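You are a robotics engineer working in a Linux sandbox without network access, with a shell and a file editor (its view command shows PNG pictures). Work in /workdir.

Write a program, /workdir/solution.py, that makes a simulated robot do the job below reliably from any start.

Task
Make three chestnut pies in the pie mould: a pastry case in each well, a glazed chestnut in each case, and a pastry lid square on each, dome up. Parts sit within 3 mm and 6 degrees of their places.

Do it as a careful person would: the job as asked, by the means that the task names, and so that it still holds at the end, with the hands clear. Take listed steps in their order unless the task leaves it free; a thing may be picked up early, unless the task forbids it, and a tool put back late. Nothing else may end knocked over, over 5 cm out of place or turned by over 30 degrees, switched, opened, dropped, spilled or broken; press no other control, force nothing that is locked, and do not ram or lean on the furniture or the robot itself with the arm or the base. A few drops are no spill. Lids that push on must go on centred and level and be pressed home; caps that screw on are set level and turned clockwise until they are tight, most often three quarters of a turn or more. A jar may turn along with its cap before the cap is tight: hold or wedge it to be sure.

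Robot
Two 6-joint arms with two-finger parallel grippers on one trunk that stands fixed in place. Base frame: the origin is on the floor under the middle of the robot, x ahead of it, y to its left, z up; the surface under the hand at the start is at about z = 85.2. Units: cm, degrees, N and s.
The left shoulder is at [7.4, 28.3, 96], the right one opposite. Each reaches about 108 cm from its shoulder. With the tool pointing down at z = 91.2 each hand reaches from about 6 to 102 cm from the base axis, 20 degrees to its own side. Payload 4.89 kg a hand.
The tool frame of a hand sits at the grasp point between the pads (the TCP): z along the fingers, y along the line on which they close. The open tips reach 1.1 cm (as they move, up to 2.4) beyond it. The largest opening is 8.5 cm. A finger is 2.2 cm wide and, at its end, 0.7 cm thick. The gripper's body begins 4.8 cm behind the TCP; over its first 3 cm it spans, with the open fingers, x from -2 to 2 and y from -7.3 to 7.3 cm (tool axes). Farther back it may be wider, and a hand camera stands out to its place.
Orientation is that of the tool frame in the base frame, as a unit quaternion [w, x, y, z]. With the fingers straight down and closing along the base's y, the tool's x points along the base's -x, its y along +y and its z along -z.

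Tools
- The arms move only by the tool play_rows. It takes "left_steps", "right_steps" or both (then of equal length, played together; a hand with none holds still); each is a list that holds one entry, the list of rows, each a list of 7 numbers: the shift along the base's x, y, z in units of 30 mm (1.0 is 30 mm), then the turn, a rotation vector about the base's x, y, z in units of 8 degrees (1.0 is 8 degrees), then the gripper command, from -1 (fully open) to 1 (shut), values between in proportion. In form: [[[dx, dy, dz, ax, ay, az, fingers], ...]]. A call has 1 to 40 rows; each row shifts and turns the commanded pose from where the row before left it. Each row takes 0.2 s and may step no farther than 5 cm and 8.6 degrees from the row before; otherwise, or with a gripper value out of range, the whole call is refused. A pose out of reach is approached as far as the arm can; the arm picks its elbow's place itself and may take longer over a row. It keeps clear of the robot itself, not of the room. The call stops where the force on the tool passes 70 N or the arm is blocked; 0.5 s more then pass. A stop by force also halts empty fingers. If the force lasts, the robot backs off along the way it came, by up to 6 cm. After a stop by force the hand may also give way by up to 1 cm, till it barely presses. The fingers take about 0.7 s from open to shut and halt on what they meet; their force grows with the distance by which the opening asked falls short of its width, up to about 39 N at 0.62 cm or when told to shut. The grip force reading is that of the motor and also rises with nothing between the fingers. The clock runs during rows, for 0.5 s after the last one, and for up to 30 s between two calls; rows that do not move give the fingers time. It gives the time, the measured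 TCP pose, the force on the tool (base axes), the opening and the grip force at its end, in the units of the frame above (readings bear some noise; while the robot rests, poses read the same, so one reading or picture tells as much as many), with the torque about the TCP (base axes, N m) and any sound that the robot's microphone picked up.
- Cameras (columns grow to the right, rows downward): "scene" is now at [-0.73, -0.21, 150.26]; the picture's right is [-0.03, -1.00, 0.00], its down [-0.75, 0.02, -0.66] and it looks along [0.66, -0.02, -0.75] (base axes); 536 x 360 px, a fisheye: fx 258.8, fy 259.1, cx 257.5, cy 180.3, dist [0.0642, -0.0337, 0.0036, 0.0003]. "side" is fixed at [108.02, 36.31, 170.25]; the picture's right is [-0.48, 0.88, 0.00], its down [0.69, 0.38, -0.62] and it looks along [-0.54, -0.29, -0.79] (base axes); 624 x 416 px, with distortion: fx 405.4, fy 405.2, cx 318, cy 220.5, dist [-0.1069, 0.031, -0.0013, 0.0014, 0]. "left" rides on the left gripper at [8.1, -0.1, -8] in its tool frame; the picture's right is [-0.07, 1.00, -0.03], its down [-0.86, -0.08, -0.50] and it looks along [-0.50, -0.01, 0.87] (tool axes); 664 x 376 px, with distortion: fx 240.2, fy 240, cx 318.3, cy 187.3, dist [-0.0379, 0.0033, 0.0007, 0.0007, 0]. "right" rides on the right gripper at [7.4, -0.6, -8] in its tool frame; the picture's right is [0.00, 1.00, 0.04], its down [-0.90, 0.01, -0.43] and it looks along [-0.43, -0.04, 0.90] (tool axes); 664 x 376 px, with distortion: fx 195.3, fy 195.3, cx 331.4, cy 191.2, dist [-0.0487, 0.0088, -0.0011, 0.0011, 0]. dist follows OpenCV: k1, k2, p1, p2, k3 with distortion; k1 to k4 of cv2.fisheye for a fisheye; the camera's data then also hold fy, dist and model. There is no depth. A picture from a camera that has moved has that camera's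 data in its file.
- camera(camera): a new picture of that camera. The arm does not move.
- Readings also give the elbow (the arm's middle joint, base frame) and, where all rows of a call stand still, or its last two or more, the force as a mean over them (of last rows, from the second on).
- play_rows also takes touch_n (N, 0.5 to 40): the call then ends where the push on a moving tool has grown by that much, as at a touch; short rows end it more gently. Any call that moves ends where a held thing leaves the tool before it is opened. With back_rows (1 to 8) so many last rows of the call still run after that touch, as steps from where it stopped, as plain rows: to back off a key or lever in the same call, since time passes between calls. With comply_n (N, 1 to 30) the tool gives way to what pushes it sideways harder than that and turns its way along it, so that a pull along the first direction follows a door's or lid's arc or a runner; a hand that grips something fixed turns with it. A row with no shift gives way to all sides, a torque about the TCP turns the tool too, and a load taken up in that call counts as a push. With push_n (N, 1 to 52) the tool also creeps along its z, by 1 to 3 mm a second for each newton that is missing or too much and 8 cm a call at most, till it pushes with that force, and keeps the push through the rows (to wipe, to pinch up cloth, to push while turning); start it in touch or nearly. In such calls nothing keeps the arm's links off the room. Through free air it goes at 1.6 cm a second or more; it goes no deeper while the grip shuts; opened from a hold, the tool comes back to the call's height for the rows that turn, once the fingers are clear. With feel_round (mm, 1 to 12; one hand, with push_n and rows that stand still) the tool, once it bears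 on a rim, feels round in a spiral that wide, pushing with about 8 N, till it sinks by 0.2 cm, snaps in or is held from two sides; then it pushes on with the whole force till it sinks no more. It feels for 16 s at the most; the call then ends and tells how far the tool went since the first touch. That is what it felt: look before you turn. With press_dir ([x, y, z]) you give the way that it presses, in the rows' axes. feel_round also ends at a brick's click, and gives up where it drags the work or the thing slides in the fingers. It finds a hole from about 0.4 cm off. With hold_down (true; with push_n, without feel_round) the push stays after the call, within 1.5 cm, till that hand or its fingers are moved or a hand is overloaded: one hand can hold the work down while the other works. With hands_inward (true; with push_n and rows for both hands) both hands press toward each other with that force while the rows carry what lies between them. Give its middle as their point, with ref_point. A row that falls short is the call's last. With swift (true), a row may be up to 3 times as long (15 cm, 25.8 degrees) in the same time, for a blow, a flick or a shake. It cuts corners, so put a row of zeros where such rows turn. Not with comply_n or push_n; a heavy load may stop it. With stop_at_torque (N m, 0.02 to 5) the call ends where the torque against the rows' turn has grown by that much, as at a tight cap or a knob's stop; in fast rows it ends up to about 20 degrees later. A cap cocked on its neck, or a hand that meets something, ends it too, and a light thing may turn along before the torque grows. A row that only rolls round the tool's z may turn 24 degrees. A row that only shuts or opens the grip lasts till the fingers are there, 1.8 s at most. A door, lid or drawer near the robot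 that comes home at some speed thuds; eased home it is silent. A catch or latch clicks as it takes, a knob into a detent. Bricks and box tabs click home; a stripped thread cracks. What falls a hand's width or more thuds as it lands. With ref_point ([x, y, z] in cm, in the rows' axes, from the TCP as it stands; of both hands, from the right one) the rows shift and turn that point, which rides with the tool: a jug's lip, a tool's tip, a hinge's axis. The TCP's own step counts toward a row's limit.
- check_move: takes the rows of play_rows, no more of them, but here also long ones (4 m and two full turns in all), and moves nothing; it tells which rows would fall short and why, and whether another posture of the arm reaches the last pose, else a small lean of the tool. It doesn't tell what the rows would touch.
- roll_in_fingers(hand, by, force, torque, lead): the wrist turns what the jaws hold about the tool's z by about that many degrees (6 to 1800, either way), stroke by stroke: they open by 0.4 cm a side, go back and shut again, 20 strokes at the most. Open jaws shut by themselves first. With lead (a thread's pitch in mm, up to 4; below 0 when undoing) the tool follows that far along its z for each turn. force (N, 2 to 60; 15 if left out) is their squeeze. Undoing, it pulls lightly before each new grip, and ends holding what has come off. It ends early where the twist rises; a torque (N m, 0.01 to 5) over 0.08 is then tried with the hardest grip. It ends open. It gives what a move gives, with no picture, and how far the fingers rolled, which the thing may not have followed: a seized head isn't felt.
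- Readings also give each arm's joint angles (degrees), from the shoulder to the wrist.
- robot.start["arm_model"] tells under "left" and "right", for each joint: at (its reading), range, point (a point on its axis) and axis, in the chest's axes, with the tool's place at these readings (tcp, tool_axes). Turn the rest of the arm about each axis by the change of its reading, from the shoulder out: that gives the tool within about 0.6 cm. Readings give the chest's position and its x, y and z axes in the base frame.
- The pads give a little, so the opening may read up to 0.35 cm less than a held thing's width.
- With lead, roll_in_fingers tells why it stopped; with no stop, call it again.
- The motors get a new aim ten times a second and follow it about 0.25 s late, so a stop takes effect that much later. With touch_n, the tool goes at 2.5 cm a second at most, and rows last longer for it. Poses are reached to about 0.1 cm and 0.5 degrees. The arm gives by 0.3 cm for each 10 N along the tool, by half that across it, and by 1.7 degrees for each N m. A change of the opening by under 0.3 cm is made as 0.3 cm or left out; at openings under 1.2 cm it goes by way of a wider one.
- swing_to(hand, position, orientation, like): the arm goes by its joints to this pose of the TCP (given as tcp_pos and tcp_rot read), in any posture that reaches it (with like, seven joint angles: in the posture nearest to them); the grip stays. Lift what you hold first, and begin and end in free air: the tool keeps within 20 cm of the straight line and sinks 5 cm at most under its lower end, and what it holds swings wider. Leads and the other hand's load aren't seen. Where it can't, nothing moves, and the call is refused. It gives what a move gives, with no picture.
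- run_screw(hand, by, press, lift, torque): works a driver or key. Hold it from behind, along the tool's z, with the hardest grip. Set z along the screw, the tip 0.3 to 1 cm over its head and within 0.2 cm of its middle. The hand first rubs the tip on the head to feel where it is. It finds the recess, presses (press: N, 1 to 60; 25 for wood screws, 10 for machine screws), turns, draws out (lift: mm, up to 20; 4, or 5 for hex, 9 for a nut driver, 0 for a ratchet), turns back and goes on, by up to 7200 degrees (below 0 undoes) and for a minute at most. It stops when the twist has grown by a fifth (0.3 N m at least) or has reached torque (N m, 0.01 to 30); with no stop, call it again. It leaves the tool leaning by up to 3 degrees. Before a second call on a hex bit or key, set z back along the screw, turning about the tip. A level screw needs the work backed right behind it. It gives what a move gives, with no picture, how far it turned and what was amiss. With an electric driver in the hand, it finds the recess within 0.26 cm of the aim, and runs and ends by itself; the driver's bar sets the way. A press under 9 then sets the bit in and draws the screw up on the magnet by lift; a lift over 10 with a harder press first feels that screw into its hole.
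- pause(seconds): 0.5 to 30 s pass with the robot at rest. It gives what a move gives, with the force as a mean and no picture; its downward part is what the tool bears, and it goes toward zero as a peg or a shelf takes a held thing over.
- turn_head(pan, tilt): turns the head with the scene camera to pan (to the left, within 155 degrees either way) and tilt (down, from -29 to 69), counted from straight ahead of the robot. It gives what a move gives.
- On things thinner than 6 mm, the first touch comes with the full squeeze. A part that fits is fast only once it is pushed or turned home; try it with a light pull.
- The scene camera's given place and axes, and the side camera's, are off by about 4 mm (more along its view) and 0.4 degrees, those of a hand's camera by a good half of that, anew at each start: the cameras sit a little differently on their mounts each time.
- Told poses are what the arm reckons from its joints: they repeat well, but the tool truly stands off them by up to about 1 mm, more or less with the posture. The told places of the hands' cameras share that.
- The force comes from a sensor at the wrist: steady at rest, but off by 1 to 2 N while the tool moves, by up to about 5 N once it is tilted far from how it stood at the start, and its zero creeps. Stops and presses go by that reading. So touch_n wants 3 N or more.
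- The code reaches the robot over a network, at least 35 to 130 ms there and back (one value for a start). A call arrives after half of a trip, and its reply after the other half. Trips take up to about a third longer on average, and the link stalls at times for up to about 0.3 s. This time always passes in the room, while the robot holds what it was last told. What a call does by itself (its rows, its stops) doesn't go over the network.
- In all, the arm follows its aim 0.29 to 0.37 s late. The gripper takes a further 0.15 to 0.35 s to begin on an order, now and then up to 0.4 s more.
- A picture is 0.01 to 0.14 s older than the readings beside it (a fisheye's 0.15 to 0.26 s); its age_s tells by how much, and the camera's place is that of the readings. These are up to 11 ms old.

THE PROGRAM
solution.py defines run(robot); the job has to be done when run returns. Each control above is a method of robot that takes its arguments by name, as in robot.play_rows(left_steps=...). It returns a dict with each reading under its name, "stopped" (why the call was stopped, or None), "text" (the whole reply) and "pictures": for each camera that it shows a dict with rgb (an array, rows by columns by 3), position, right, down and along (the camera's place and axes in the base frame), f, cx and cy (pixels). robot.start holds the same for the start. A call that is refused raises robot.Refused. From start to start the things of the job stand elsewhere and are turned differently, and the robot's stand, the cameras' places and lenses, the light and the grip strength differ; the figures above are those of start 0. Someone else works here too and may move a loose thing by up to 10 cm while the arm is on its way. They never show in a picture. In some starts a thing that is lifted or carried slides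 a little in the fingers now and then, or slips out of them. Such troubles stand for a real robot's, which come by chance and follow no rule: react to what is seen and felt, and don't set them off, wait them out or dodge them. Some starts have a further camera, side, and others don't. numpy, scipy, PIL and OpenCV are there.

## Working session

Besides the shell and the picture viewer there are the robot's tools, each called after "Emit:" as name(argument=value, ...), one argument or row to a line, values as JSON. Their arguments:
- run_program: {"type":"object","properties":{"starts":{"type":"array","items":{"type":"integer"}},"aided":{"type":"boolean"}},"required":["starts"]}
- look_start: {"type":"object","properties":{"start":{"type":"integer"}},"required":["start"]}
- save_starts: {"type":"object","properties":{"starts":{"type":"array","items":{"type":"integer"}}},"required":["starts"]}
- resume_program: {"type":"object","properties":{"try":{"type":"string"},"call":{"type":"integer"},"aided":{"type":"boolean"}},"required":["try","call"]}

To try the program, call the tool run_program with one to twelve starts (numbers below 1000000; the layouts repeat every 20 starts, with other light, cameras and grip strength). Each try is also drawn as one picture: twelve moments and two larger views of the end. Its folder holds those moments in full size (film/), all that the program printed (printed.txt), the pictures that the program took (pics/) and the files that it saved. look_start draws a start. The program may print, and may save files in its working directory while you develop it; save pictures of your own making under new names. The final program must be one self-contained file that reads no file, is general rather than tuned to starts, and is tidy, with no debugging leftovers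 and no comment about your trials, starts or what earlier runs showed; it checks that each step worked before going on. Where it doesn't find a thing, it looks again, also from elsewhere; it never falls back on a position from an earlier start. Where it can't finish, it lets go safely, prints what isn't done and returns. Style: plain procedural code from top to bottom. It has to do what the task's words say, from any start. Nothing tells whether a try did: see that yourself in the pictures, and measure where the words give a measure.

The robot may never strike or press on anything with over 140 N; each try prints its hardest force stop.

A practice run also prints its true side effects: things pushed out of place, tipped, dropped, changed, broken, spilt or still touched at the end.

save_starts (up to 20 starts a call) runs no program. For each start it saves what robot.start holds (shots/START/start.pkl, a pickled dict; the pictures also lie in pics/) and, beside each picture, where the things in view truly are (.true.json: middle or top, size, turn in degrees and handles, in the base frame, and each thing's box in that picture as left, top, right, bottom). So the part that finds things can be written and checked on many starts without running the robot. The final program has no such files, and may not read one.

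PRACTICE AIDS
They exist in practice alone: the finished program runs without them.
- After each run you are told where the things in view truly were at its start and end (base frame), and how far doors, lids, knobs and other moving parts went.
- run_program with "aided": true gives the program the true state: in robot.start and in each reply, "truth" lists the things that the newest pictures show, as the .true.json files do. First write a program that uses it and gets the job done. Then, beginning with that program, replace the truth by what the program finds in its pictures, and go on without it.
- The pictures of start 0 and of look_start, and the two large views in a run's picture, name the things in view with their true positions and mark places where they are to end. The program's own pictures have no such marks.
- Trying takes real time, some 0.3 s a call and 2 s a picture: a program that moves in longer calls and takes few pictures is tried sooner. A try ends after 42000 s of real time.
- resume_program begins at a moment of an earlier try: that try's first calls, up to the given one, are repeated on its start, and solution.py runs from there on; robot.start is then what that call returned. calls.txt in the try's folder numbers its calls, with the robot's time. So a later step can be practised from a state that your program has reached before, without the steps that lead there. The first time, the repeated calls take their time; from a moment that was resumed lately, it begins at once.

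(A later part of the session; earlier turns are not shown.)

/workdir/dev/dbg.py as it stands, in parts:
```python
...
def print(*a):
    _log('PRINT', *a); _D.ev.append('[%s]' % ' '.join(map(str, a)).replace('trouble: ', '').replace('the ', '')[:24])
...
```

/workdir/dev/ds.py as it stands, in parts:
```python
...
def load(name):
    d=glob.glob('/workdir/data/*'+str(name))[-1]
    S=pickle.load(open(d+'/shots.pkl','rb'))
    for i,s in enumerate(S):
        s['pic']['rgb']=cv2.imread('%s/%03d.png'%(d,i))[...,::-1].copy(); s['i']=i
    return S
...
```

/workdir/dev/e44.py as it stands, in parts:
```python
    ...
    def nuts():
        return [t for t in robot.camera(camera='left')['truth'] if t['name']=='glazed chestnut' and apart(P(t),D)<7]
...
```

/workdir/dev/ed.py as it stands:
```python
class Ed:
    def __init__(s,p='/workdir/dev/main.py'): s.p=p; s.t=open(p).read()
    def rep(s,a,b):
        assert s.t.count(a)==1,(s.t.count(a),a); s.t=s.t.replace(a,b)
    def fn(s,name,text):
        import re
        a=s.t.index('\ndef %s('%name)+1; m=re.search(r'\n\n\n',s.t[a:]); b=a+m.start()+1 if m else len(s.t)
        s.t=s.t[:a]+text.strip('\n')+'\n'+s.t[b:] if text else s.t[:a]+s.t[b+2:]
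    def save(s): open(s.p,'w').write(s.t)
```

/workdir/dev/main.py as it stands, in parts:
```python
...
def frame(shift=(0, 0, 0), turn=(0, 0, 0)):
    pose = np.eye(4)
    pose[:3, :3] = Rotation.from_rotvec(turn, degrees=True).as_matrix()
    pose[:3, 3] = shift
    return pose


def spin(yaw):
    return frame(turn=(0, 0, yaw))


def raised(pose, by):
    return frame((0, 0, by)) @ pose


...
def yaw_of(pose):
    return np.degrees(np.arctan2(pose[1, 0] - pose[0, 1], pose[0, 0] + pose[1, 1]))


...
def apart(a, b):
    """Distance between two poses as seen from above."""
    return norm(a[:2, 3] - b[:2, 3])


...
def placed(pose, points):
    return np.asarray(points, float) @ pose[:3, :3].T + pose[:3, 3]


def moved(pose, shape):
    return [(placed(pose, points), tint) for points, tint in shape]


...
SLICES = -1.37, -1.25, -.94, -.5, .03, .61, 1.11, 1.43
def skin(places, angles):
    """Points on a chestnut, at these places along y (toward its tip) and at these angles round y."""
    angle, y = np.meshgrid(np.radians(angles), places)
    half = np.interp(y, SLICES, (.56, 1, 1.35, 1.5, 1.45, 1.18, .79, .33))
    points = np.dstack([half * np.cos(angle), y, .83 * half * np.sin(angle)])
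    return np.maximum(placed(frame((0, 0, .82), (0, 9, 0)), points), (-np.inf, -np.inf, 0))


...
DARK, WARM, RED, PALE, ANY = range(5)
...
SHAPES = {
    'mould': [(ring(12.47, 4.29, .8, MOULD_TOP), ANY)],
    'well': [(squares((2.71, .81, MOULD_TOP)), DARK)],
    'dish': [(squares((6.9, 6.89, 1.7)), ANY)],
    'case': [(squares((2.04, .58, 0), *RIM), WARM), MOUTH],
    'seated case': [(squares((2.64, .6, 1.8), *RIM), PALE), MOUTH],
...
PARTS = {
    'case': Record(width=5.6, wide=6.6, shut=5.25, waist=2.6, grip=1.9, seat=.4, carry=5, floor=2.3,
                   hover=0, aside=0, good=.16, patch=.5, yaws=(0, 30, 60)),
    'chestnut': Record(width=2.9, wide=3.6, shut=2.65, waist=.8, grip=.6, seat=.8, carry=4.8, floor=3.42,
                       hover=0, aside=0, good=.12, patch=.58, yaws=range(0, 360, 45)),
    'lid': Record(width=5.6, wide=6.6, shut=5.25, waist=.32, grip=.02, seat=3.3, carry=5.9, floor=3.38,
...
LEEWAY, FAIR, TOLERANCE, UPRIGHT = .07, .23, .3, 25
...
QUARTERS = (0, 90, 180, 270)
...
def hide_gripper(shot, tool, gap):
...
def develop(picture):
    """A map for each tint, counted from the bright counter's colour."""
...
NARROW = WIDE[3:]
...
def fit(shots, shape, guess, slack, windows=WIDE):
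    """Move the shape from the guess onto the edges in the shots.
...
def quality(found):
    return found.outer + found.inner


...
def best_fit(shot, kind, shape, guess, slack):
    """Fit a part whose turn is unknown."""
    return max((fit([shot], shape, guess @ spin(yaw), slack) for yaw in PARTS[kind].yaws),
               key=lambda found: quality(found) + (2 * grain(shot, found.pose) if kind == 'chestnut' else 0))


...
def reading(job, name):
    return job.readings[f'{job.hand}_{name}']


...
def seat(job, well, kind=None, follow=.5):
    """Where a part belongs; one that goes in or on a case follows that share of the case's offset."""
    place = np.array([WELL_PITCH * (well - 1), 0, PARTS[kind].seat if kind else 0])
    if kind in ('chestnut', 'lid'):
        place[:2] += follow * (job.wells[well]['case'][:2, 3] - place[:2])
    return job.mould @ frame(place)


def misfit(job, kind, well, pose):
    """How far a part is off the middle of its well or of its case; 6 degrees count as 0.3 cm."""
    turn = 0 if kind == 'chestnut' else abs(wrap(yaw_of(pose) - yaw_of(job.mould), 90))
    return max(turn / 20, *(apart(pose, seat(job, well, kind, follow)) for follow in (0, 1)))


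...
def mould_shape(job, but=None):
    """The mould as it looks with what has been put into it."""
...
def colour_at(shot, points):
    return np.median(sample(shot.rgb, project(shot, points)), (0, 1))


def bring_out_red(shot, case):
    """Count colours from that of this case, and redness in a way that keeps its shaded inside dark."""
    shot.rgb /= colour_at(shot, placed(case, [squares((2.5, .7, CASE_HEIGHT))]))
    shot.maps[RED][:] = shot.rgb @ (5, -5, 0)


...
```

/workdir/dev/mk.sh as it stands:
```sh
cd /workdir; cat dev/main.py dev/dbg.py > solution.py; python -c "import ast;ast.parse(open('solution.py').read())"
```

```bash
cd /workdir && time python dev/t71.py "[((8,-10,2),30,0,.6),((8,-10,2),30,0,.5),((8,-11,3),30,0,.7),((10,-13,3),30,0,.7),((8,-11,3),30,0,.5),((8,-10,2),45,0,.75)]"
```

```text
((8, -10, 2), 30, 0, 0.6) g 2 yawbad 5 yaw rms 5.0 e [0.044 0.092 0.128 0.152] >.15: 9 q 1.63
((8, -10, 2), 30, 0, 0.6) g 4 yawbad 9 yaw rms 4.9 e [0.044 0.094 0.13  0.169] >.15: 11 q 1.62
    019/200:40 024/219:27 024/219:28 026/205:50 027/307:28 027/309:25 031/400:105 031/400:107 043/412:63 068/522:27 068/522:38 068/522:54 068/522:55
((8, -10, 2), 30, 0, 0.5) g 2 yawbad 5 yaw rms 5.0 e [0.045 0.09  0.12  0.154] >.15: 9 q 1.60
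((8, -10, 2), 30, 0, 0.5) g 4 yawbad 4 yaw rms 4.9 e [0.045 0.092 0.12  0.148] >.15: 8 q 1.59
    019/200:40 024/219:28 026/205:43 027/307:28 031/400:106 031/400:107 043/419:69 068/522:62
((8, -11, 3), 30, 0, 0.7) g 2 yawbad 5 yaw rms 5.3 e [0.044 0.091 0.12  0.14 ] >.15: 6 q 1.65
((8, -11, 3), 30, 0, 0.7) g 4 yawbad 4 yaw rms 5.2 e [0.045 0.09  0.124 0.137] >.15: 5 q 1.64
    024/219:27 024/219:28 027/307:28 027/309:25 031/400:107 043/412:63
((10, -13, 3), 30, 0, 0.7) g 2 yawbad 3 yaw rms 5.2 e [0.044 0.091 0.122 0.14 ] >.15: 5 q 1.65
((10, -13, 3), 30, 0, 0.7) g 4 yawbad 6 yaw rms 5.2 e [0.045 0.093 0.123 0.152] >.15: 9 q 1.64
    024/219:27 024/219:28 027/304:43 027/307:28 031/400:107 031/400:109 033/418:106 043/412:63 068/522:27
((8, -11, 3), 30, 0, 0.5) g 2 yawbad 1 yaw rms 5.2 e [0.046 0.089 0.119 0.13 ] >.15: 4 q 1.62
((8, -11, 3), 30, 0, 0.5) g 4 yawbad 4 yaw rms 5.3 e [0.045 0.091 0.12  0.138] >.15: 7 q 1.61
    024/219:27 027/309:25 031/400:105 043/412:63 043/419:69 068/522:27 068/522:55 068/523:25
((8, -10, 2), 45, 0, 0.75) g 2 yawbad 3 yaw rms 6.0 e [0.046 0.093 0.128 0.146] >.15: 7 q 1.64
((8, -10, 2), 45, 0, 0.75) g 4 yawbad 4 yaw rms 6.1 e [0.046 0.093 0.132 0.142] >.15: 6 q 1.63
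    024/219:27 027/307:28 027/317:43 031/400:107 043/412:63 068/522:55 068/526:53 068/533:33
real	2m26.433s
user	4m36.397s
sys	0m0.332s
```

```bash
cd /workdir && python - <<'EOF'
import sys; sys.path.insert(0,'dev')
from ed import Ed
e=Ed()
e.rep("shot.maps[RED][:] = shot.rgb @ (5, -5, 0)","shot.maps[RED][:] = np.sqrt(shot.rgb + .02) @ (8, -11, 3)")
e.rep("hover=0, aside=0, good=.12, patch=.58, yaws=range(0, 360, 45)),","hover=0, aside=0, bulge=0, good=.12, patch=.58, yaws=range(0, 360, 30)),")
e.rep("hover=0, aside=0, good=.16,","hover=0, aside=0, bulge=.2, good=.16,")
e.rep("hover=.28, aside=2.3, good=.18,","hover=.28, aside=2.3, bulge=.5, good=.18,")
e.rep("# good: the misfit","# bulge: the share of a squeeze by which it swells the other two ways.\n# good: the misfit")
e.rep('''    squeeze = 1 if kind == 'chestnut' else (reading(job, 'finger_gap') + .1) / PARTS[kind].width
    shape = moved(np.diag([1, squeeze, 1, 1]) @ spin(-way.yaw), SHAPES[kind])
''','''    squeeze = 1 if kind == 'chestnut' else reading(job, 'finger_gap') / PARTS[kind].width
    swell = 1 + PARTS[kind].bulge * (1 - squeeze)
    shape = moved(np.diag([swell, squeeze, swell, 1]) @ spin(-way.yaw), SHAPES[kind])
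''')
e.fn('track_mould','''
def track_mould(job, shot, but=None, trust=1):
    """Move the mould's pose by this share toward what the shot shows; False if it isn't where it was."""
    found = fit([shot], mould_shape(job, but), job.mould, (.3, .3, .1, 0, 0, .5), NARROW)
    there = quality(found) > 1.12 and apart(found.pose, job.mould) < .3
    if there:
        change = inv(job.mould) @ found.pose
        job.mould = job.mould @ frame(trust * change[:3, 3] * (1, 1, 0)) @ spin(trust * yaw_of(change))
    return there
''')
e.rep("        if not track_mould(job, shot):\n","        if not track_mould(job, shot, trust=.5):\n")
e.rep("elif kind == 'lid' and len(job.laid_aside[kind]) < 4:","elif kind == 'lid' and misfit(job, kind, well, pose) > TOLERANCE and len(job.laid_aside[kind]) < 4:")
e.rep("What threw a lid off may","What threw a lid far off may")
e.rep("product(range(0, 360, 60), range(0, 180, 32), part.yaws[::2])]","product(range(0, 360, 60), range(0, 180, 32), yaws)]")
e.rep("        middles = (beside, 0), (whole, 1),","        yaws = QUARTERS if kind == 'chestnut' else (0, 60)\n        middles = (beside, 0), (whole, 1),")
e.save()
EOF
cat > dev/t72.py <<'EOF'
import sys,time; sys.path.insert(0,'dev')
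import glob,pickle,cv2,numpy as np,copy
from main import *
np.set_printoptions(precision=2,suppress=True,linewidth=200)
def score(shot,case,st):
    bring_out_red(shot,case); found=best_fit(shot,'chestnut',SHAPES['chestnut'],st,(1,1,0,0,0,40))
    red, green, _ = colour_at(shot, placed(found.pose, skin(SLICES[2:-2], range(45, 136, 15))))
    return red/green,found.outer,red / green + found.outer / 5
E=[]
for d in sorted(glob.glob('data/0*')):
    try: S=pickle.load(open(d+'/shots.pkl','rb'))
    except Exception: continue
    for i,s in enumerate(S):
        if not isinstance(s,dict) or s.get('tag')!='inspect' or not s.get('truth') or 'wells' not in s: continue
        job=Record(mould=s['mould'],wells=s['wells'])
        at=s['tool']@frame((8-.27*15,0,7)); well=min(range(3),key=lambda w:apart(seat(job,w),at))
        near=lambda k,r:[t for t in s['truth'] if t['name'].endswith(k) and norm(t['centre'][:2]-seat(job,well)[:2,3])<r]
        if near('lid',6) or near('chestnut',4) or len(near('case',.5))!=1 or near('case',.5)[0]['tilt']>3: continue
        s['pic']['rgb']=cv2.imread('%s/%03d.png'%(d,i))[...,::-1].copy()
        shot=develop(s['pic']); shot.eye=shot.eye@s['mount']; hide_gripper(shot,s['tool'],s['gap'])
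        case=fit([shot],SHAPES['seated case'],seat(job,well,'case'),(1,1,0,0,0,40),NARROW).pose
        E.append(score(shot,case,raised(case,.4)))
print('empty',len(E),np.percentile(E,(50,90,99,100),axis=0))
F=[score(d['shot'],d['case'],d['seat']) for d in pickle.load(open('data/nuts.pkl','rb'))]
print('full',np.percentile(F,(0,1,10,50),axis=0))
EOF
python dev/t72.py; awk 'length>120' dev/main.py
```

```text
empty 372 [[1.07 0.19 1.11]
 [1.13 0.28 1.17]
 [1.18 0.34 1.23]
 [1.22 0.4  1.26]]
full [[1.15 0.47 1.3 ]
 [1.19 0.57 1.32]
 [1.29 0.69 1.44]
 [1.4  0.82 1.57]]
```

```bash
cd /workdir && cat >> dev/t72.py <<'EOF'
E,F=np.array(E),np.array(F)
for w in (.2,.35,.5,.75,1,2): print(w,np.sort(E[:,0]+w*E[:,1])[-4:],np.sort(F[:,0]+w*F[:,1])[:4])
EOF
python dev/t72.py | tail -6
```

```text
0.2 [1.23 1.24 1.25 1.26] [1.3  1.3  1.31 1.31]
0.35 [1.27 1.28 1.29 1.3 ] [1.4  1.4  1.4  1.41]
0.5 [1.31 1.32 1.34 1.35] [1.47 1.49 1.49 1.49]
0.75 [1.39 1.4  1.43 1.44] [1.58 1.63 1.63 1.64]
1 [1.48 1.48 1.52 1.54] [1.7  1.77 1.77 1.78]
2 [1.81 1.83 1.86 1.94] [2.17 2.26 2.32 2.33]
```

```bash
cd /workdir && python - <<'EOF'
import sys; sys.path.insert(0,'dev')
from ed import Ed
e=Ed()
e.rep("red / green + found.outer / 5 > 1.25","red / green + found.outer > 1.6")
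e.save()
EOF
sh dev/mk.sh
```

```text
(no output)
```

Emit:
run_program(
  starts=[528,529,530,531,532,553,542,544],
  aided=true,
)

```text
start 528: the program ran to its end; ended at 592 s after 352 calls; force stops 0; side effects: none; picture: runs/069_start528/film.png
truly, at the start (base frame, cm): pie mould middle [61.7, 1.0, 86.1], turned 49.0 degrees; pastry case middle [62.8, 32.8, 86.8], turned 122.0 degrees; glazed chestnut middle [45.7, 8.7, 86.5], turned 89.0 degrees; pastry lid middle [66.9, 28.1, 86.5], turned -140.0 degrees; pastry case middle [57.0, 21.6, 86.4], turned -35.0 degrees; glazed chestnut middle [44.4, 15.7, 86.5], turned -41.0 degrees; pastry lid middle [74.1, 23.7, 86.5], turned -51.0 degrees; pastry case middle [42.5, -16.2, 87.0], turned -72.0 degrees; glazed chestnut middle [41.9, 11.1, 86.5], turned -74.0 degrees; pastry lid middle [78.3, 14.8, 86.5], turned 165.0 degrees; blue board middle [37.3, -10.8, 85.3], turned 46.0 degrees; shallow chestnut dish middle [45.3, 12.4, 85.8], turned 35.0 degrees; small pan support middle [85.6, -10.8, 87.6], turned 46.0 degrees; green board middle [73.6, 21.7, 85.3], turned 45.0 degrees; scale power button middle [87.0, 26.8, 86.7], slid to -0.0 (shut 0.0, open 0.2); large pan support middle [87.6, -31.6, 87.7], turned 47.0 degrees
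truly, at the end (base frame, cm): pie mould middle [61.7, 1.0, 86.1], turned 49.0 degrees; pastry case middle [67.1, 7.2, 86.8], turned 139.0 degrees; glazed chestnut middle [61.7, 1.0, 86.8], turned 47.0 degrees; pastry lid middle [67.2, 7.1, 89.2], turned 139.0 degrees; pastry case middle [61.8, 1.0, 86.8], turned -41.0 degrees; glazed chestnut middle [56.3, -5.3, 86.8], turned -135.0 degrees; pastry lid middle [61.8, 1.0, 89.2], turned -131.0 degrees; pastry case middle [56.3, -5.3, 86.8], turned -41.0 degrees; glazed chestnut middle [67.1, 7.1, 86.8], turned -132.0 degrees; pastry lid middle [56.4, -5.2, 89.2], turned 139.0 degrees
truly, parts that move: scale power button slides from 0 (shut) to 2 (open) mm: -0 at the start, -0 to -0 on the way, -0 at the end; scale tare button slides from 0 (shut) to 2 (open) mm: -0 at the start, -0 to -0 on the way, -0 at the end
M ca C F ca S(t10 true t10 d0.1) U(c-0 l5 r0) ca S(none true t0 d10.8) S(none true t0 d13.4) ca / ch D ch D ch N ch N N ch N N / li li li /
OK 0.12 0.11 0.06 | 0.12/y-4 0.05 0.11 | 0.07 0.10 0.16 | 76 pics

start 529: the program ran to its end; ended at 542 s after 319 calls; force stops 0; side effects: none; picture: runs/069_start529/film.png
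truly, at the start (base frame, cm): pie mould middle [66.4, -11.5, 85.2], turned 46.0 degrees; pastry case middle [64.3, 13.9, 85.6], turned -99.0 degrees; glazed chestnut middle [56.4, 2.4, 85.7], turned -126.0 degrees; pastry lid middle [51.9, -23.4, 85.6], turned 117.0 degrees; pastry case middle [82.9, 14.7, 86.2], turned -94.0 degrees; glazed chestnut middle [54.1, 7.5, 85.7], turned 118.0 degrees; pastry lid middle [46.5, -15.7, 85.6], turned 115.0 degrees; pastry case middle [75.4, 17.8, 86.2], turned -105.0 degrees; glazed chestnut middle [51.9, 1.6, 85.7], turned 179.0 degrees; pastry lid middle [88.1, 8.8, 85.6], turned -62.0 degrees; shallow chestnut dish middle [53.5, 3.2, 84.9], turned 51.0 degrees; blue board middle [46.3, -17.6, 84.4], turned 35.0 degrees; green board middle [81.9, 13.1, 84.4], turned 45.0 degrees; large pan support middle [88.1, -43.4, 86.8], turned 55.0 degrees
truly, at the end (base frame, cm): pie mould middle [66.4, -11.5, 85.2], turned 46.0 degrees; pastry case middle [60.6, -17.4, 86.0], turned -134.0 degrees; glazed chestnut middle [72.1, -5.6, 86.0], turned -133.0 degrees; pastry lid middle [60.6, -17.4, 88.3], turned 136.0 degrees; pastry case middle [72.1, -5.7, 86.0], turned -135.0 degrees; glazed chestnut middle [66.4, -11.4, 86.0], turned 42.0 degrees; pastry lid middle [66.4, -11.5, 88.3], turned 135.0 degrees; pastry case middle [66.4, -11.5, 86.0], turned -134.0 degrees; glazed chestnut middle [60.8, -17.4, 86.0], turned -134.0 degrees; pastry lid middle [72.2, -5.7, 88.3], turned -134.0 degrees
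truly, parts that move: scale power button slides from 0 (shut) to 2 (open) mm: -0 at the start, -0 to -0 on the way, -0 at the end; scale tare button slides from 0 (shut) to 2 (open) mm: -0 at the start, -0 to -0 on the way, -0 at the end
M ca C F ca ca / ch D ch N T N ch N N ch N N / li li A li /
OK 0.10 0.05 0.10 | 0.12 0.11/y-4 0.05 | 0.09 0.00 0.12 | 63 pics

start 530: the program ran to its end; ended at 446 s after 276 calls; force stops 0; side effects: none; picture: runs/069_start530/film.png
truly, at the start (base frame, cm): pie mould middle [62.3, -10.8, 86.4], turned 63.0 degrees; pastry case middle [82.2, 24.0, 86.8], turned -62.0 degrees; glazed chestnut middle [48.8, -7.0, 86.9], turned -53.0 degrees; pastry lid middle [44.2, -25.6, 86.8], turned -19.0 degrees; pastry case middle [58.8, 9.3, 86.8], turned -37.0 degrees; glazed chestnut middle [45.4, -2.9, 86.9], turned 108.0 degrees; pastry lid middle [37.4, -21.3, 86.8], turned -30.0 degrees; pastry case middle [33.6, -13.3, 87.4], turned -112.0 degrees; glazed chestnut middle [42.5, -5.4, 86.9], turned -96.0 degrees; pastry lid middle [80.8, 4.8, 86.8], turned -115.0 degrees; green board middle [39.5, -20.6, 85.6], turned 42.0 degrees; shallow chestnut dish middle [46.5, -5.8, 86.2], turned 46.0 degrees; blue board middle [73.8, 12.7, 85.6], turned 46.0 degrees
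truly, at the end (base frame, cm): pie mould middle [62.3, -10.8, 86.4], turned 63.0 degrees; pastry case middle [66.0, -3.5, 87.2], turned -117.0 degrees; glazed chestnut middle [62.3, -10.8, 87.2], turned -117.0 degrees; pastry lid middle [58.5, -18.1, 89.5], turned -27.0 degrees; pastry case middle [62.2, -10.9, 87.2], turned -27.0 degrees; glazed chestnut middle [65.9, -3.6, 87.2], turned 73.0 degrees; pastry lid middle [62.2, -10.8, 89.5], turned -27.0 degrees; pastry case middle [58.5, -18.2, 87.2], turned -117.0 degrees; glazed chestnut middle [58.4, -18.1, 87.2], turned -116.0 degrees; pastry lid middle [66.0, -3.5, 89.5], turned -116.0 degrees
truly, parts that move: scale power button slides from 0 (shut) to 2 (open) mm: -0 at the start, -0 to -0 on the way, -0 at the end; scale tare button slides from 0 (shut) to 2 (open) mm: -0 at the start, -0 to -0 on the way, -0 at the end
M ca C F !pick ca ca ca / ch N N ch N ch N / li li li /
OK 0.14 0.15 0.06 | 0.22 0.05 0.16/y10 | 0.11 0.10 0.03 | 60 pics

start 531: the program ran to its end; ended at 520 s after 324 calls; force stops 0; side effects: none; picture: runs/069_start531/film.png
truly, at the start (base frame, cm): pie mould middle [60.7, 4.6, 85.2], turned -96.0 degrees; pastry case middle [61.9, -18.4, 86.1], turned 99.0 degrees; glazed chestnut middle [42.3, 4.3, 85.6], turned 124.0 degrees; pastry lid middle [43.0, -17.9, 85.6], turned -104.0 degrees; pastry case middle [42.5, 16.3, 85.5], turned -180.0 degrees; glazed chestnut middle [37.3, 5.9, 85.6], turned -42.0 degrees; pastry lid middle [53.8, -18.6, 85.6], turned 112.0 degrees; pastry case middle [62.6, 26.4, 86.1], turned -25.0 degrees; glazed chestnut middle [37.4, -0.5, 85.6], turned 165.0 degrees; pastry lid middle [46.1, 31.1, 85.6],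 turned 112.0 degrees; blue board middle [53.2, 29.1, 84.4], turned 82.0 degrees; green board middle [51.8, -16.4, 84.4], turned 90.0 degrees; scale power button middle [65.8, 45.3, 85.8], slid to -0.0 (shut 0.0, open 0.2); kitchen scale middle [59.7, 47.6, 85.2], turned 120.0 degrees; small pan support middle [83.3, 11.3, 86.7], turned 89.0 degrees; shallow chestnut dish middle [39.7, 3.5, 84.9], turned 72.0 degrees
truly, at the end (base frame, cm): pie mould middle [60.7, 4.6, 85.2], turned -96.0 degrees; pastry case middle [60.8, 4.7, 85.9], turned 174.0 degrees; glazed chestnut middle [61.6, 12.8, 85.9], turned 79.0 degrees; pastry lid middle [59.9, -3.4, 88.3], turned -96.0 degrees; pastry case middle [59.8, -3.5, 85.9], turned 174.0 degrees; glazed chestnut middle [59.7, -3.5, 85.9], turned -95.0 degrees; pastry lid middle [60.8, 4.6, 88.3], turned 174.0 degrees; pastry case middle [61.5, 12.9, 85.9], turned -6.0 degrees; glazed chestnut middle [60.7, 4.7, 85.9], turned -96.0 degrees; pastry lid middle [61.6, 12.8, 88.3], turned 84.0 degrees; scale tare button middle [60.3, 53.3, 85.8], slid to -0.0 (shut 0.0, open 0.2); kitchen scale middle [59.7, 47.6, 85.2], turned 120.0 degrees; egg wash bowl middle [63.3, 72.6, 86.4], turned 79.0 degrees; scale power button middle [65.8, 45.3, 85.8], slid to -0.0 (shut 0.0, open 0.2); blue board middle [53.2, 29.1, 84.4], turned 82.0 degrees
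truly, parts that move: scale power button slides from 0 (shut) to 2 (open) mm: -0 at the start, -0 to -0 on the way, -0 at the end; scale tare button slides from 0 (shut) to 2 (open) mm: -0 at the start, -0 to -0 on the way, -0 at the end
M ca C F !pick ca ca ca / ch N N ch D ch N N N ch D ch N / li li li /
OK 0.08 0.15 0.17 | 0.15 0.11 0.08/y-5 | 0.17 0.10 0.06 | 66 pics

start 532: the program ran to its end; ended at 470 s after 296 calls; force stops 0; side effects: none; picture: runs/069_start532/film.png
truly, at the start (base frame, cm): pie mould middle [54.9, 26.5, 85.3], turned 85.0 degrees; pastry case middle [41.6, 38.2, 85.7], turned -126.0 degrees; glazed chestnut middle [43.4, 22.1, 85.8], turned 28.0 degrees; pastry lid middle [37.0, 1.6, 85.7], turned 113.0 degrees; pastry case middle [47.8, 49.5, 86.3], turned -22.0 degrees; glazed chestnut middle [38.2, 23.2, 85.8], turned -131.0 degrees; pastry lid middle [55.7, 46.3, 85.7], turned -130.0 degrees; pastry case middle [44.9, 6.0, 86.3], turned 142.0 degrees; glazed chestnut middle [39.8, 18.6, 85.8], turned 97.0 degrees; pastry lid middle [54.0, 4.1, 85.7], turned -168.0 degrees; blue board middle [48.1, 48.4, 84.5], turned 85.0 degrees; green board middle [46.7, 4.7, 84.5], turned 95.0 degrees; shallow chestnut dish middle [40.8, 21.3, 85.1], turned 79.0 degrees; scale power button middle [67.2, 64.0, 86.0], slid to -0.0 (shut 0.0, open 0.2); kitchen scale middle [68.2, 70.5, 85.4], turned 41.0 degrees
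truly, at the end (base frame, cm): pie mould middle [54.9, 26.5, 85.3], turned 85.0 degrees; pastry case middle [55.7, 34.7, 86.1], turned 175.0 degrees; glazed chestnut middle [54.1, 18.4, 86.1], turned 86.0 degrees; pastry lid middle [55.0, 26.5, 88.4], turned 175.0 degrees; pastry case middle [55.0, 26.5, 86.1], turned -95.0 degrees; glazed chestnut middle [55.0, 26.5, 86.1], turned -97.0 degrees; pastry lid middle [55.8, 34.7, 88.4], turned 175.0 degrees; pastry case middle [54.2, 18.4, 86.1], turned 175.0 degrees; glazed chestnut middle [55.7, 34.6, 86.1], turned 84.0 degrees; pastry lid middle [54.2, 18.3, 88.4], turned 175.0 degrees; blue board middle [48.1, 48.4, 84.5], turned 85.0 degrees; scale power button middle [67.2, 64.0, 86.0], slid to -0.0 (shut 0.0, open 0.2); kitchen scale middle [68.2, 70.5, 85.4], turned 41.0 degrees
truly, parts that move: scale power button slides from 0 (shut) to 2 (open) mm: -0 at the start, -0 to -0 on the way, -0 at the end; scale tare button slides from 0 (shut) to 2 (open) mm: -0 at the start, -0 to -0 on the way, -0 at the end
M ca C F ca ca / ch N N ch N N N ch N N / li li li /
OK 0.06 0.11 0.12 | 0.08 0.11 0.08 | 0.12 0.10 0.09 | 61 pics

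start 553: the program ran to its end; ended at 500 s after 302 calls; force stops 0; side effects: none; picture: runs/069_start553/film.png
truly, at the start (base frame, cm): pie mould middle [65.4, -7.5, 86.6], turned -142.0 degrees; pastry case middle [36.0, -12.7, 87.6], turned 42.0 degrees; glazed chestnut middle [59.0, 5.2, 87.1], turned -149.0 degrees; pastry lid middle [82.8, 7.6, 87.0], turned 46.0 degrees; pastry case middle [82.4, 25.6, 87.0], turned 111.0 degrees; glazed chestnut middle [59.4, 11.7, 87.1], turned 140.0 degrees; pastry lid middle [42.9, -17.3, 87.0], turned 134.0 degrees; pastry case middle [74.7, 10.3, 87.6], turned 130.0 degrees; glazed chestnut middle [56.0, 8.1, 87.1], turned -126.0 degrees; pastry lid middle [48.9, -23.7, 87.0], turned 170.0 degrees; green board middle [41.8, -19.2, 85.8], turned 45.0 degrees; shallow chestnut dish middle [58.7, 7.7, 86.3], turned 46.0 degrees; blue board middle [75.5, 12.7, 85.8], turned 48.0 degrees
truly, at the end (base frame, cm): pie mould middle [65.4, -7.5, 86.6], turned -142.0 degrees; pastry case middle [59.0, -12.5, 87.4], turned 38.0 degrees; glazed chestnut middle [58.9, -12.6, 87.4], turned -134.0 degrees; pastry lid middle [71.9, -2.5, 89.7], turned 38.0 degrees; pastry case middle [65.4, -7.4, 87.4], turned 38.0 degrees; glazed chestnut middle [65.4, -7.4, 87.4], turned 40.0 degrees; pastry lid middle [65.4, -7.5, 89.7], turned 128.0 degrees; pastry case middle [71.8, -2.5, 87.4], turned 128.0 degrees; glazed chestnut middle [71.8, -2.6, 87.4], turned -146.0 degrees; pastry lid middle [58.9, -12.6, 89.7], turned 128.0 degrees
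truly, parts that move: scale power button slides from 0 (shut) to 2 (open) mm: -0 at the start, -0 to -0 on the way, -0 at the end; scale tare button slides from 0 (shut) to 2 (open) mm: -0 at the start, -0 to -0 on the way, -0 at the end
M ca C F ca ca !pick ca / ch D ch N N ch N N ch N / li li li /
OK 0.10 0.11 0.10 | 0.18/y-4 0.11 0.08/y8 | 0.08 0.00 0.06 | 63 pics

start 542: the program ran to its end; ended at 728 s after 421 calls; force stops 0; side effects: none; picture: runs/069_start542/film.png
truly, at the start (base frame, cm): pie mould middle [59.7, -1.5, 85.7], turned -113.0 degrees; pastry case middle [57.3, 31.5, 86.7], turned 43.0 degrees; glazed chestnut middle [50.0, 11.3, 86.2], turned 84.0 degrees; pastry lid middle [73.4, 21.5, 86.1], turned 73.0 degrees; pastry case middle [68.2, 30.4, 86.7], turned 71.0 degrees; glazed chestnut middle [46.4, 16.2, 86.2], turned 154.0 degrees; pastry lid middle [44.5, -12.2, 86.1], turned 173.0 degrees; pastry case middle [36.4, -9.5, 86.7], turned 30.0 degrees; glazed chestnut middle [45.6, 11.0, 86.2], turned 178.0 degrees; pastry lid middle [51.8, -20.4, 86.1], turned -89.0 degrees; blue board middle [67.6, 29.2, 84.9], turned 53.0 degrees; green board middle [43.6, -12.9, 84.9], turned 51.0 degrees; kitchen scale middle [87.4, 39.2, 85.8], turned 76.0 degrees; scale power button middle [90.2, 33.2, 86.4], slid to -0.0 (shut 0.0, open 0.2); shallow chestnut dish middle [47.6, 14.9, 85.5], turned 69.0 degrees; scale tare button middle [91.8, 42.8, 86.4], slid to -0.0 (shut 0.0, open 0.2)
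truly, at the end (base frame, cm): pie mould middle [59.7, -1.5, 85.7], turned -113.0 degrees; pastry case middle [62.9, 6.1, 86.5], turned -22.0 degrees; glazed chestnut middle [56.4, -9.2, 86.5], turned 73.0 degrees; pastry lid middle [63.0, 6.1, 88.8], turned -23.0 degrees; pastry case middle [59.7, -1.5, 86.5], turned 68.0 degrees; glazed chestnut middle [62.7, 6.2, 86.5], turned 69.0 degrees; pastry lid middle [59.7, -1.5, 88.8], turned 157.0 degrees; pastry case middle [56.5, -9.1, 86.5], turned 68.0 degrees; glazed chestnut middle [59.7, -1.6, 86.5], turned -112.0 degrees; pastry lid middle [56.5, -9.1, 88.8], turned -22.0 degrees
truly, parts that move: scale power button slides from 0 (shut) to 2 (open) mm: -0 at the start, -0 to -0 on the way, -0 at the end; scale tare button slides from 0 (shut) to 2 (open) mm: -0 at the start, -0 to -0 on the way, -0 at the end
M ca C F ca ca / ch D ch N N ch D ch N N N ch N N N N / li slip [a lid slipped out of fin] / !check !check !check li li S(t15 true t15 d0.1) U(c2 l-5 r0) li li li li /
OK 0.08 0.05 0.08 | 0.19 0.11 0.21/y6 | 0.16 0.00 0.07 | 87 pics

start 544: the program ran to its end; ended at 494 s after 304 calls; force stops 0; side effects: none; picture: runs/069_start544/film.png
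truly, at the start (base frame, cm): pie mould middle [61.2, -6.3, 86.3], turned 50.0 degrees; pastry case middle [61.4, 27.2, 87.3], turned -148.0 degrees; glazed chestnut middle [53.1, 2.9, 86.8], turned -115.0 degrees; pastry lid middle [29.7, -11.9, 86.7], turned -26.0 degrees; pastry case middle [76.4, 29.1, 86.7], turned -105.0 degrees; glazed chestnut middle [51.0, 8.0, 86.8], turned 135.0 degrees; pastry lid middle [37.2, -15.8, 86.7], turned 159.0 degrees; pastry case middle [73.3, 13.3, 87.3], turned -143.0 degrees; glazed chestnut middle [48.4, 3.2, 86.8], turned 97.0 degrees; pastry lid middle [44.9, -23.5, 86.7], turned -40.0 degrees; green board middle [38.0, -16.5, 85.5], turned 51.0 degrees; blue board middle [67.7, 18.1, 85.5], turned 51.0 degrees; shallow chestnut dish middle [50.5, 3.7, 86.1], turned 42.0 degrees
truly, at the end (base frame, cm): pie mould middle [61.2, -6.3, 86.3], turned 50.0 degrees; pastry case middle [66.4, -0.1, 87.1], turned 140.0 degrees; glazed chestnut middle [66.4, 0.0, 87.1], turned -134.0 degrees; pastry lid middle [61.2, -6.3, 89.4], turned -40.0 degrees; pastry case middle [55.9, -12.5, 87.1], turned -130.0 degrees; glazed chestnut middle [61.2, -6.2, 87.1], turned 45.0 degrees; pastry lid middle [56.0, -12.5, 89.4], turned 140.0 degrees; pastry case middle [61.2, -6.4, 87.1], turned -130.0 degrees; glazed chestnut middle [56.0, -12.5, 87.1], turned 39.0 degrees; pastry lid middle [66.5, -0.1, 89.4], turned -40.0 degrees
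truly, parts that move: scale power button slides from 0 (shut) to 2 (open) mm: -0 at the start, -0 to -0 on the way, -0 at the end; scale tare button slides from 0 (shut) to 2 (open) mm: -0 at the start, -0 to -0 on the way, -0 at the end
M ca C F ca ca / ch D ch N ch N N ch N T / li li A li /
OK 0.12 0.11 0.08 | 0.11/y-4 0.11/y-5 0.12/y-11 | 0.06 0.00 0.11 | 61 pics
```

```bash
cd /workdir && cp dev/main.py dev/main_v13.py; python dev/t64.py 069 | tail -29; grep -v "  pic\| track \| grip " runs/069_start528/log.txt | cut -c1-220 | sed -n 8,50p
```

```text
069_start528 lean 0 true [0.05 0.04] seen [0.03 0.05] err [-0.02  0.02 -0.01] dm [0.04 0.03] ih [-0.05 -0.01 -0.16 -0.1   0.6 ]
069_start528 lean 0 true [0.08 0.07] seen [0.01 0.1 ] err [-0.01  0.04  0.03] dm [ 0.   -0.05] ih [-0.   -0.02 -0.09  0.1   0.7 ]
069_start528 lean 0 true [0.15 0.01] seen [0.12 0.01] err [ 0.06 -0.05  0.04] dm [-0.02 -0.01] ih [ 0.   -0.01 -0.06 -0.1   0.3 ]
069_start529 lean 0 true [0. 0.] seen [-0.01 -0.01] err [-0.06  0.01 -0.  ] dm [0.01 0.02] ih [ 0.06 -0.02 -0.17  0.3   0.7 ]
069_start529 lean 0 true [0.1  0.07] seen [0.13 0.04] err [0.03 0.04 0.01] dm [0.01 0.03] ih [ 0.   -0.02 -0.09  0.4   0.8 ]
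069_start529 lean 0 true [0.12 0.  ] seen [0.02 0.01] err [0.01 0.01 0.02] dm [-0.02  0.02] ih [-0.02 -0.01 -0.1   0.2   0.6 ]
069_start530 lean 1 true [-0.09 -0.04] seen [-0.03  0.03] err [-0.05 -0.01  0.06] dm [ 0.01 -0.  ] ih [ 0.02 -0.01 -0.15 -0.1   0.7 ]
069_start530 lean 0 true [-0.12 -0.03] seen [-0.06  0.03] err [-0.02  0.01 -0.03] dm [-0.    0.01] ih [ 0.11 -0.01 -0.22 -0.2   0.7 ]
069_start530 lean 0 true [ 0.02 -0.02] seen [0.   0.04] err [-0.03  0.01  0.08] dm [-0.    0.03] ih [ 0.01  0.01 -0.19 -0.3   0.7 ]
069_start531 lean 1 true [0.1  0.01] seen [0.09 0.02] err [ 0.01 -0.05  0.01] dm [ 0.02 -0.04] ih [ 0.03  0.03 -0.17 -0.2   0.9 ]
069_start531 lean 0 true [0.05 0.16] seen [-0.02  0.16] err [0.   0.06 0.06] dm [0.04 0.01] ih [ 0.04  0.01 -0.1  -0.2   0.9 ]
069_start531 lean 0 true [0.03 0.05] seen [0.04 0.11] err [0.02 0.04 0.08] dm [ 0.03 -0.03] ih [-0.01  0.01 -0.14 -0.2   0.8 ]
069_start532 lean 0 true [0.11 0.05] seen [0.1  0.09] err [0.01 0.08 0.07] dm [-0.03 -0.03] ih [-0.07 -0.01 -0.11 -0.2   0.8 ]
069_start532 lean 0 true [0.1  0.01] seen [0.05 0.03] err [-0.03 -0.03 -0.02] dm [ 0.02 -0.01] ih [ 0.06 -0.02 -0.11 -0.1   0.5 ]
069_start532 lean 0 true [ 0.09 -0.03] seen [0.06 0.03] err [-0.03 -0.02  0.03] dm [0.07 0.04] ih [ 0.01  0.01 -0.12 -0.2   0.3 ]
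069_start542 lean 1 true [0.14 0.08] seen [0.08 0.11] err [0.02 0.06 0.03] dm [ 0.04 -0.01] ih [ 0.   -0.01 -0.12  0.2   0.8 ]
069_start542 lean 0 true [0. 0.] seen [0.04 0.04] err [ 0.02 -0.01 -0.05] dm [-0.01  0.05] ih [-0.05  0.02 -0.18 -0.    0.9 ]
069_start542 lean 0 true [-0.05 -0.05] seen [-0.03  0.01] err [ 0.01 -0.01  0.03] dm [0.02 0.01] ih [-0.02 -0.   -0.09  0.1   0.3 ]
069_start544 lean 0 true [ 0.05 -0.04] seen [0.02 0.01] err [-0.01  0.    0.04] dm [-0.03  0.02] ih [-0.02  0.03 -0.38  0.    1.  ]
069_start544 lean 0 true [0.22 0.05] seen [0.18 0.05] err [0.07 0.06 0.  ] dm [ 0.03 -0.01] ih [-0.   -0.01 -0.14  0.1   0.8 ]
069_start544 lean 1 true [0.02 0.11] seen [0.09 0.13] err [-0.03  0.03  0.01] dm [0.08 0.08] ih [-0.01  0.03 -0.13  0.    1.1 ]
069_start553 lean 1 true [0. 0.] seen [-0.03  0.09] err [-0.02  0.01  0.02] dm [0.1  0.02] ih [ 0.01  0.01 -0.14  0.2   1.  ]
069_start553 lean 0 true [-0.01 -0.06] seen [0.04 0.03] err [-0.02 -0.05  0.02] dm [0.06 0.08] ih [-0.03  0.01 -0.16  0.2   0.9 ]
069_start553 lean 0 true [0.1 0. ] seen [0.11 0.07] err [-0.03  0.06  0.02] dm [ 0.02 -0.  ] ih [-0.08 -0.01 -0.14  0.1   0.8 ]
24
[ 0.05  0.02  0.04  0.05 -0.    0.01  0.02  0.02  0.01 -0.    0.   -0.14 -0.    0.73]
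[0.08 0.05 0.06 0.04 0.03 0.04 0.03 0.03 0.03 0.04 0.02 0.06 0.18 0.21]
40    STOP stopped in row 17 (left hand): the force on the tool changed by as muc [-0.3, -0.4, 1.4] <56.41 -5.20 88.90 y-41.0 t0.0> 6.84 0.5
40    calibrated <61.72 0.99 84.98 y49.1 t0.0> [-0.08  0.11  0.1 ]
44    spot_parts case -> [<57.02 21.56 84.94 y54.6 t0.8> o0.61 i0.85 s1.00, <63.06 32.75 84.83 y31.3 t9.8> o0.44 i0.61 s0.97]
44    spot_parts lid -> [<57.81 21.13 85.09 y55.1 t2.8> o0.84 i0.12 s1.00]
44 PICK  case way(left c0 <57.02 21.56 84.94 y54.6 t0.0> q270 lean0 w1) 
56 PLACE  case way(left c0 <57.02 21.56 84.94 y54.6 t0.0> q270 lean0 w1)
61    in_hand <-0.01 0.01 -0.07 y-0.1 t0.6>  o0.94 i0.69 s0.67 5.28 1.1
72    place  -> True
74    inspect ('case', 1) <0.05 -0.02 0.40 y0.2 t0.0> 1 85.44 y49.3 t0.5> o1.00 i0.79 s1.00 TRUE [ 0.    0.   -0.05 -0.15  0.  ]
74    check  -> True
74 BRING  case [(43 -17 0.73), (62 33 0.75), (17 -7 0.25)]
78    spot_parts case -> [<62.76 33.30 84.07 y33.2 t4.3> o0.43 i0.71 s1.00, <66.77 28.00 83.77 y37.9 t5.9> o0.72 i0.35 s1.00]
78    spot_parts lid -> [<67.02 28.05 85.54 y39.7 t1.1> o0.75 i0.97 s1.00]
80    spot_parts case -> [<62.97 32.85 85.04 y32.6 t5.9> o0.18 i0.95 s1.00, <66.54 28.05 84.13 y37.4 t5.8> o0.79 i0.33 s1.00]
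80    spot_parts lid -> [<67.06 28.09 85.43 y40.0 t1.5> o0.69 i0.59 s1.00]
80    stray <62.77 32.65 86.98 y0.0 t0.0>
80    stray None
80 SURVEY  case <62.77 32.65 86.98 y0.0 t0.0> [B, B]
95    stray <62.60 32.73 87.48 y0.0 t0.0>
95    stray <62.55 32.68 87.98 y0.0 t0.0>
95    survey [62.83 32.88 86.8 ] (t10 true t10 d0.1)
95 LAY_ASIDE  case <63.00 32.71 85.37 y-57.8 t9.5> [B]
95    plan_lift lift(c-0 <62.60 33.07 89.32 y-57.7 t4.8> q0 lean5 tilt0 bite0.7)
130 BRING  case [(43 -17 0.73), (17 -7 0.25), (57 22 2.00)]
132    spot_parts case -> [<57.05 21.59 84.98 y-5.0 t0.3> o0.77 i0.79 s1.00]
132    spot_parts lid -> [<57.32 21.23 85.22 y-5.5 t3.4> o0.85 i0.09 s1.00]
134    spot_parts case -> [<57.06 21.54 84.89 y-5.5 t0.7> o0.92 i0.90 s1.00]
134    spot_parts chestnut -> [<45.72 8.61 85.33 y87.7 t0.0> o0.98 i0.98 s1.00, <41.83 11.10 85.33 y-77.8 t0.0> o0.97 i0.97 s1.00, <44.37 15.66 85.37 y-44.2 t0.0> o0.95 i0.95 s1.00]
134    spot_parts lid -> [<66.92 28.10 85.68 y39.2 t0.5> o0.73 i0.52 s1.00, <74.13 23.72 85.60 y38.7 t2.0> o0.73 i0.40 s1.00, <57.66 21.15 84.42 y-5.1 t3.3> o0.77 i0.16 s1.00]
134    stray <66.14 27.33 86.98 y0.0 t0.0>
134    stray <69.89 23.58 89.48 y0.0 t0.0>
134    stray None
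134 SURVEY  case <66.14 27.33 86.98 y0.0 t0.0> [B, B]
150    stray <66.72 27.41 86.48 y0.0 t0.0>
150    stray <66.92 27.61 86.48 y0.0 t0.0>
150    survey [66.14 27.33 86.98] (none true t0 d10.8)
150 SURVEY  case <69.89 23.58 89.48 y0.0 t0.0> [B, B]
171    stray <73.72 23.16 86.48 y0.0 t0.0>
171    stray <73.67 23.11 86.48 y0.0 t0.0>
171    survey [69.89 23.58 89.48] (none true t0 d13.4)
171 PICK  case way(left c0 <57.05 21.59 84.98 y-5.0 t0.0> q0 lean0 w2) 
189 PLACE  case way(left c0 <57.05 21.59 84.98 y-5.0 t0.0> q0 lean0 w2)
193    in_hand <-0.05 0.02 -0.47 y-0.2 t0.4>  o0.88 i0.68 s0.67 5.24 1.5
```

```bash
cd /workdir && grep -h -B4 "left the tool" runs/06[789]*/log.txt | grep -v " pic" | cut -c1-200; grep -h "in_hand" runs/06[89]*/log.txt | awk '$(NF-1)>5 {print $(NF-1), $NF}' | sort | uniq -c | awk '{printf "%s:%s(%s) ",$2,$3,$1}'
```

```text
668 LAY_ASIDE  lid <62.06 -10.35 88.76 y-47.5 t0.2> []
668    plan_lift lift(c1 <62.05 -10.34 90.97 y42.5 t0.2> q90 lean0 tilt0 bite0.2)
677    grip 6.60 6.64 0.0 [0.1, -0.7, -0.4] <62.06 -10.33 95.97 y42.5 t0.2> err [0.03 0.01 0.  ]
684    grip 5.25 5.28 1.4 [0.4, 0.3, 0.9] <62.04 -10.30 91.00 y42.5 t0.2> err [-0.01  0.04  0.03]
694    STOP stopped in row 14 (left hand): the held thing left the tool; the comma [1.2, 0.3, -0.4] <42.85 -17.17 91.22 y-45.5 t0.2> 5.24 0.0
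--
123    grip 6.60 6.65 0.2 [-0.1, 0.2, 0.7] <57.32 31.43 91.52 y42.9 t0.2> err [-0.03  0.    0.01]
130    grip 5.25 5.28 1.6 [-0.5, -0.1, 1.7] <57.28 31.43 89.25 y42.9 t0.2> err [ 0.01 -0.03  0.08]
130 PLACE  case way(left c0 <57.35 31.43 85.11 y42.9 t0.0> q0 lean0 w0)
135    STOP stopped in row 14 (left hand): the held thing left the tool; the comma [-0.2, 0.5, 0.1] <62.87 6.09 93.52 y-22.8 t0.2> 5.25 0.1
--
272    spot_dish  -> <47.58 14.89 84.56 y-0.0 t0.0>
272 DRAW_INWARD  <49.67 11.33 85.16 y86.7 t0.0> <47.58 14.89 84.56 y-0.0 t0.0>
274    grip 3.60 3.67 0.1 [-0.2, 0.1, 0.8] <49.69 11.36 91.10 y-2.9 t0.3> err [ 0.02 -0.01 -0.06]
283    STOP stopped in row 1 (left hand): the held thing left the tool; the comman [-0.4, -0.2, 0.4] <49.45 11.75 88.21 y-59.5 t0.2> 3.6 1.4
284    STOP stopped in row 1 (left hand): the held thing left the tool; the comman [-0.3, 0.3, 1.3] <49.44 11.76 88.43 y-59.5 t0.3> 2.73 4.6
--
574    grip 6.60 6.65 0.1 [-0.4, 0.4, 0.4] <73.37 21.51 91.18 y-16.7 t0.3> err [ 0.01 -0.01  0.02]
581    grip 5.25 5.28 1.6 [-0.2, 0.2, 1.5] <73.41 21.49 87.44 y-16.7 t0.2> err [ 0.06 -0.02  0.06]
581 PLACE  lid way(left c0 <73.36 21.52 85.17 y73.1 t0.0> q270 lean0 w0)
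586    STOP stopped in row 9 (left hand): the held thing left the tool; the comman [-0.3, 0.0, 0.1] <61.57 7.91 92.63 y-22.5 t0.2> 5.25 0.0
--
114    spot_parts lid -> [<82.82 15.18 88.76 y27.6 t3.0> o0.99 i0.26 s1.00]
114 PICK  case way(left c1 <82.80 15.14 86.65 y27.6 t0.0> q0 lean0 w0) 
120    grip 6.60 6.59 0.0 [0.1, 0.4, 0.3] <82.83 15.11 93.03 y27.5 t0.1> err [ 0.03 -0.03 -0.01]
126    STOP stopped in row 1 (left hand): the held thing left the tool; the comman [-0.2, 0.4, 0.2] <82.82 15.17 90.68 y27.5 t0.1> 5.52 5.9
--
678    check  -> True
678 PICK  lid way(left c0 <64.63 22.02 86.66 y-5.2 t0.0> q0 lean0 w2) 
686    grip 6.60 6.59 0.1 [-0.1, 0.3, 0.2] <64.65 22.03 92.58 y-5.0 t0.1> err [0.02 0.01 0.02]
693    STOP stopped in row 1 (left hand): the held thing left the tool; the comman [-0.3, 0.3, 0.0] <64.64 22.02 88.73 y-5.4 t0.1> 5.35 0.1
--
563 LAY_ASIDE  lid <66.71 -0.15 88.51 y-130.3 t0.0> []
563    plan_lift lift(c0 <66.71 -0.15 90.72 y49.7 t0.0> q180 lean0 tilt0 bite0.2)
569    grip 6.60 6.64 0.0 [0.4, 0.3, 0.4] <66.73 -0.14 95.74 y49.9 t0.1> err [0.02 0.01 0.02]
576    grip 5.25 5.27 1.5 [1.2, 0.8, 0.8] <66.72 -0.16 90.75 y49.9 t0.1> err [ 0.01 -0.01  0.03]
586    STOP stopped in row 13 (left hand): the held thing left the tool; the comma [0.8, 1.0, -0.3] <76.40 29.07 91.67 y-0.1 t0.1> 5.24 0.1
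--
843    grip 6.60 6.65 0.1 [-0.4, -0.7, 0.1] <82.77 7.60 92.04 y-44.4 t0.2> err [ 0.02  0.01 -0.01]
850    grip 5.25 5.29 1.5 [0.5, -1.0, 0.8] <82.74 7.58 88.33 y-43.9 t0.1> err [-0.02 -0.02  0.06]
850 PLACE  lid way(left c1 <82.75 7.59 86.25 y45.8 t0.0> q270 lean0 w0)
852    STOP stopped in row 6 (left hand): the held thing left the tool; the comman [0.3, -0.9, -0.6] <82.72 7.57 93.49 y-43.9 t0.1> 5.24 0.1
--
397    spot_parts lid -> [<37.00 1.60 84.89 y23.0 t0.4> o0.99 i0.98 s1.00]
397 PICK  lid way(left c0 <37.00 1.60 84.89 y23.0 t0.0> q270 lean0 w1) 
402    grip 6.60 6.63 0.1 [-0.1, 0.2, -0.5] <37.04 1.59 90.76 y-67.0 t0.0> err [ 0.04 -0.01 -0.03]
409    STOP stopped in row 1 (left hand): the held thing left the tool; the comman [0.3, -0.3, 1.1] <37.01 1.64 87.03 y-67.0 t0.0> 5.27 1.6
--
490    grip 6.60 6.6 0.1 [1.0, 0.2, 0.2] <73.41 21.50 91.16 y-16.4 t0.1> err [0.01 0.   0.01]
497    grip 5.25 5.36 0.7 [0.9, 0.4, 1.4] <73.42 21.49 87.40 y-15.9 t0.1> err [ 0.02 -0.02  0.11]
497 PLACE  lid way(left c0 <73.40 21.50 85.17 y73.7 t0.0> q270 lean0 w0)
502    STOP stopped in row 10 (left hand): the held thing left the tool; the comma [1.1, 0.4, -0.4] <60.70 7.09 92.58 y-22.3 t0.4> 5.29 0.0
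5.14:2.2(1) 5.16:1.9(1) 5.16:2.3(1) 5.17:2.7(1) 5.18:1.9(1) 5.18:2.1(1) 5.2:2.0(1) 5.2:2.1(1) 5.2:2.2(1) 5.21:1.3(1) 5.21:1.4(1) 5.21:1.8(1) 5.24:1.5(1) 5.25:1.9(1) 5.26:1.0(2) 5.26:1.2(1) 5.26:1.6(1) 5.26:1.7(2) 5.27:0.5(1) 5.27:0.8(2) 5.27:1.0(3) 5.27:1.1(1) 5.27:1.2(1) 5.27:1.3(3) 5.27:1.4(9) 5.27:1.5(4) 5.27:1.8(2) 5.28:0.5(2) 5.28:0.7(2) 5.28:0.8(3) 5.28:0.9(4) 5.28:1.0(7) 5.28:1.1(7) 5.28:1.2(5) 5.28:1.3(3) 5.28:1.4(3) 5.28:1.5(12) 5.28:1.6(5) 5.28:1.7(5) 5.28:1.8(2) 5.28:1.9(1) 5.28:2.0(1) 5.28:2.1(1) 5.29:0.7(1) 5.29:0.8(2) 5.29:0.9(1) 5.29:1.0(1) 5.29:1.1(3) 5.29:1.2(1) 5.29:1.3(1) 5.29:1.4(1) 5.29:1.5(1) 5.29:1.6(1) 5.29:1.9(1) 5.31:1.0(1) 5.31:1.5(1) 
```

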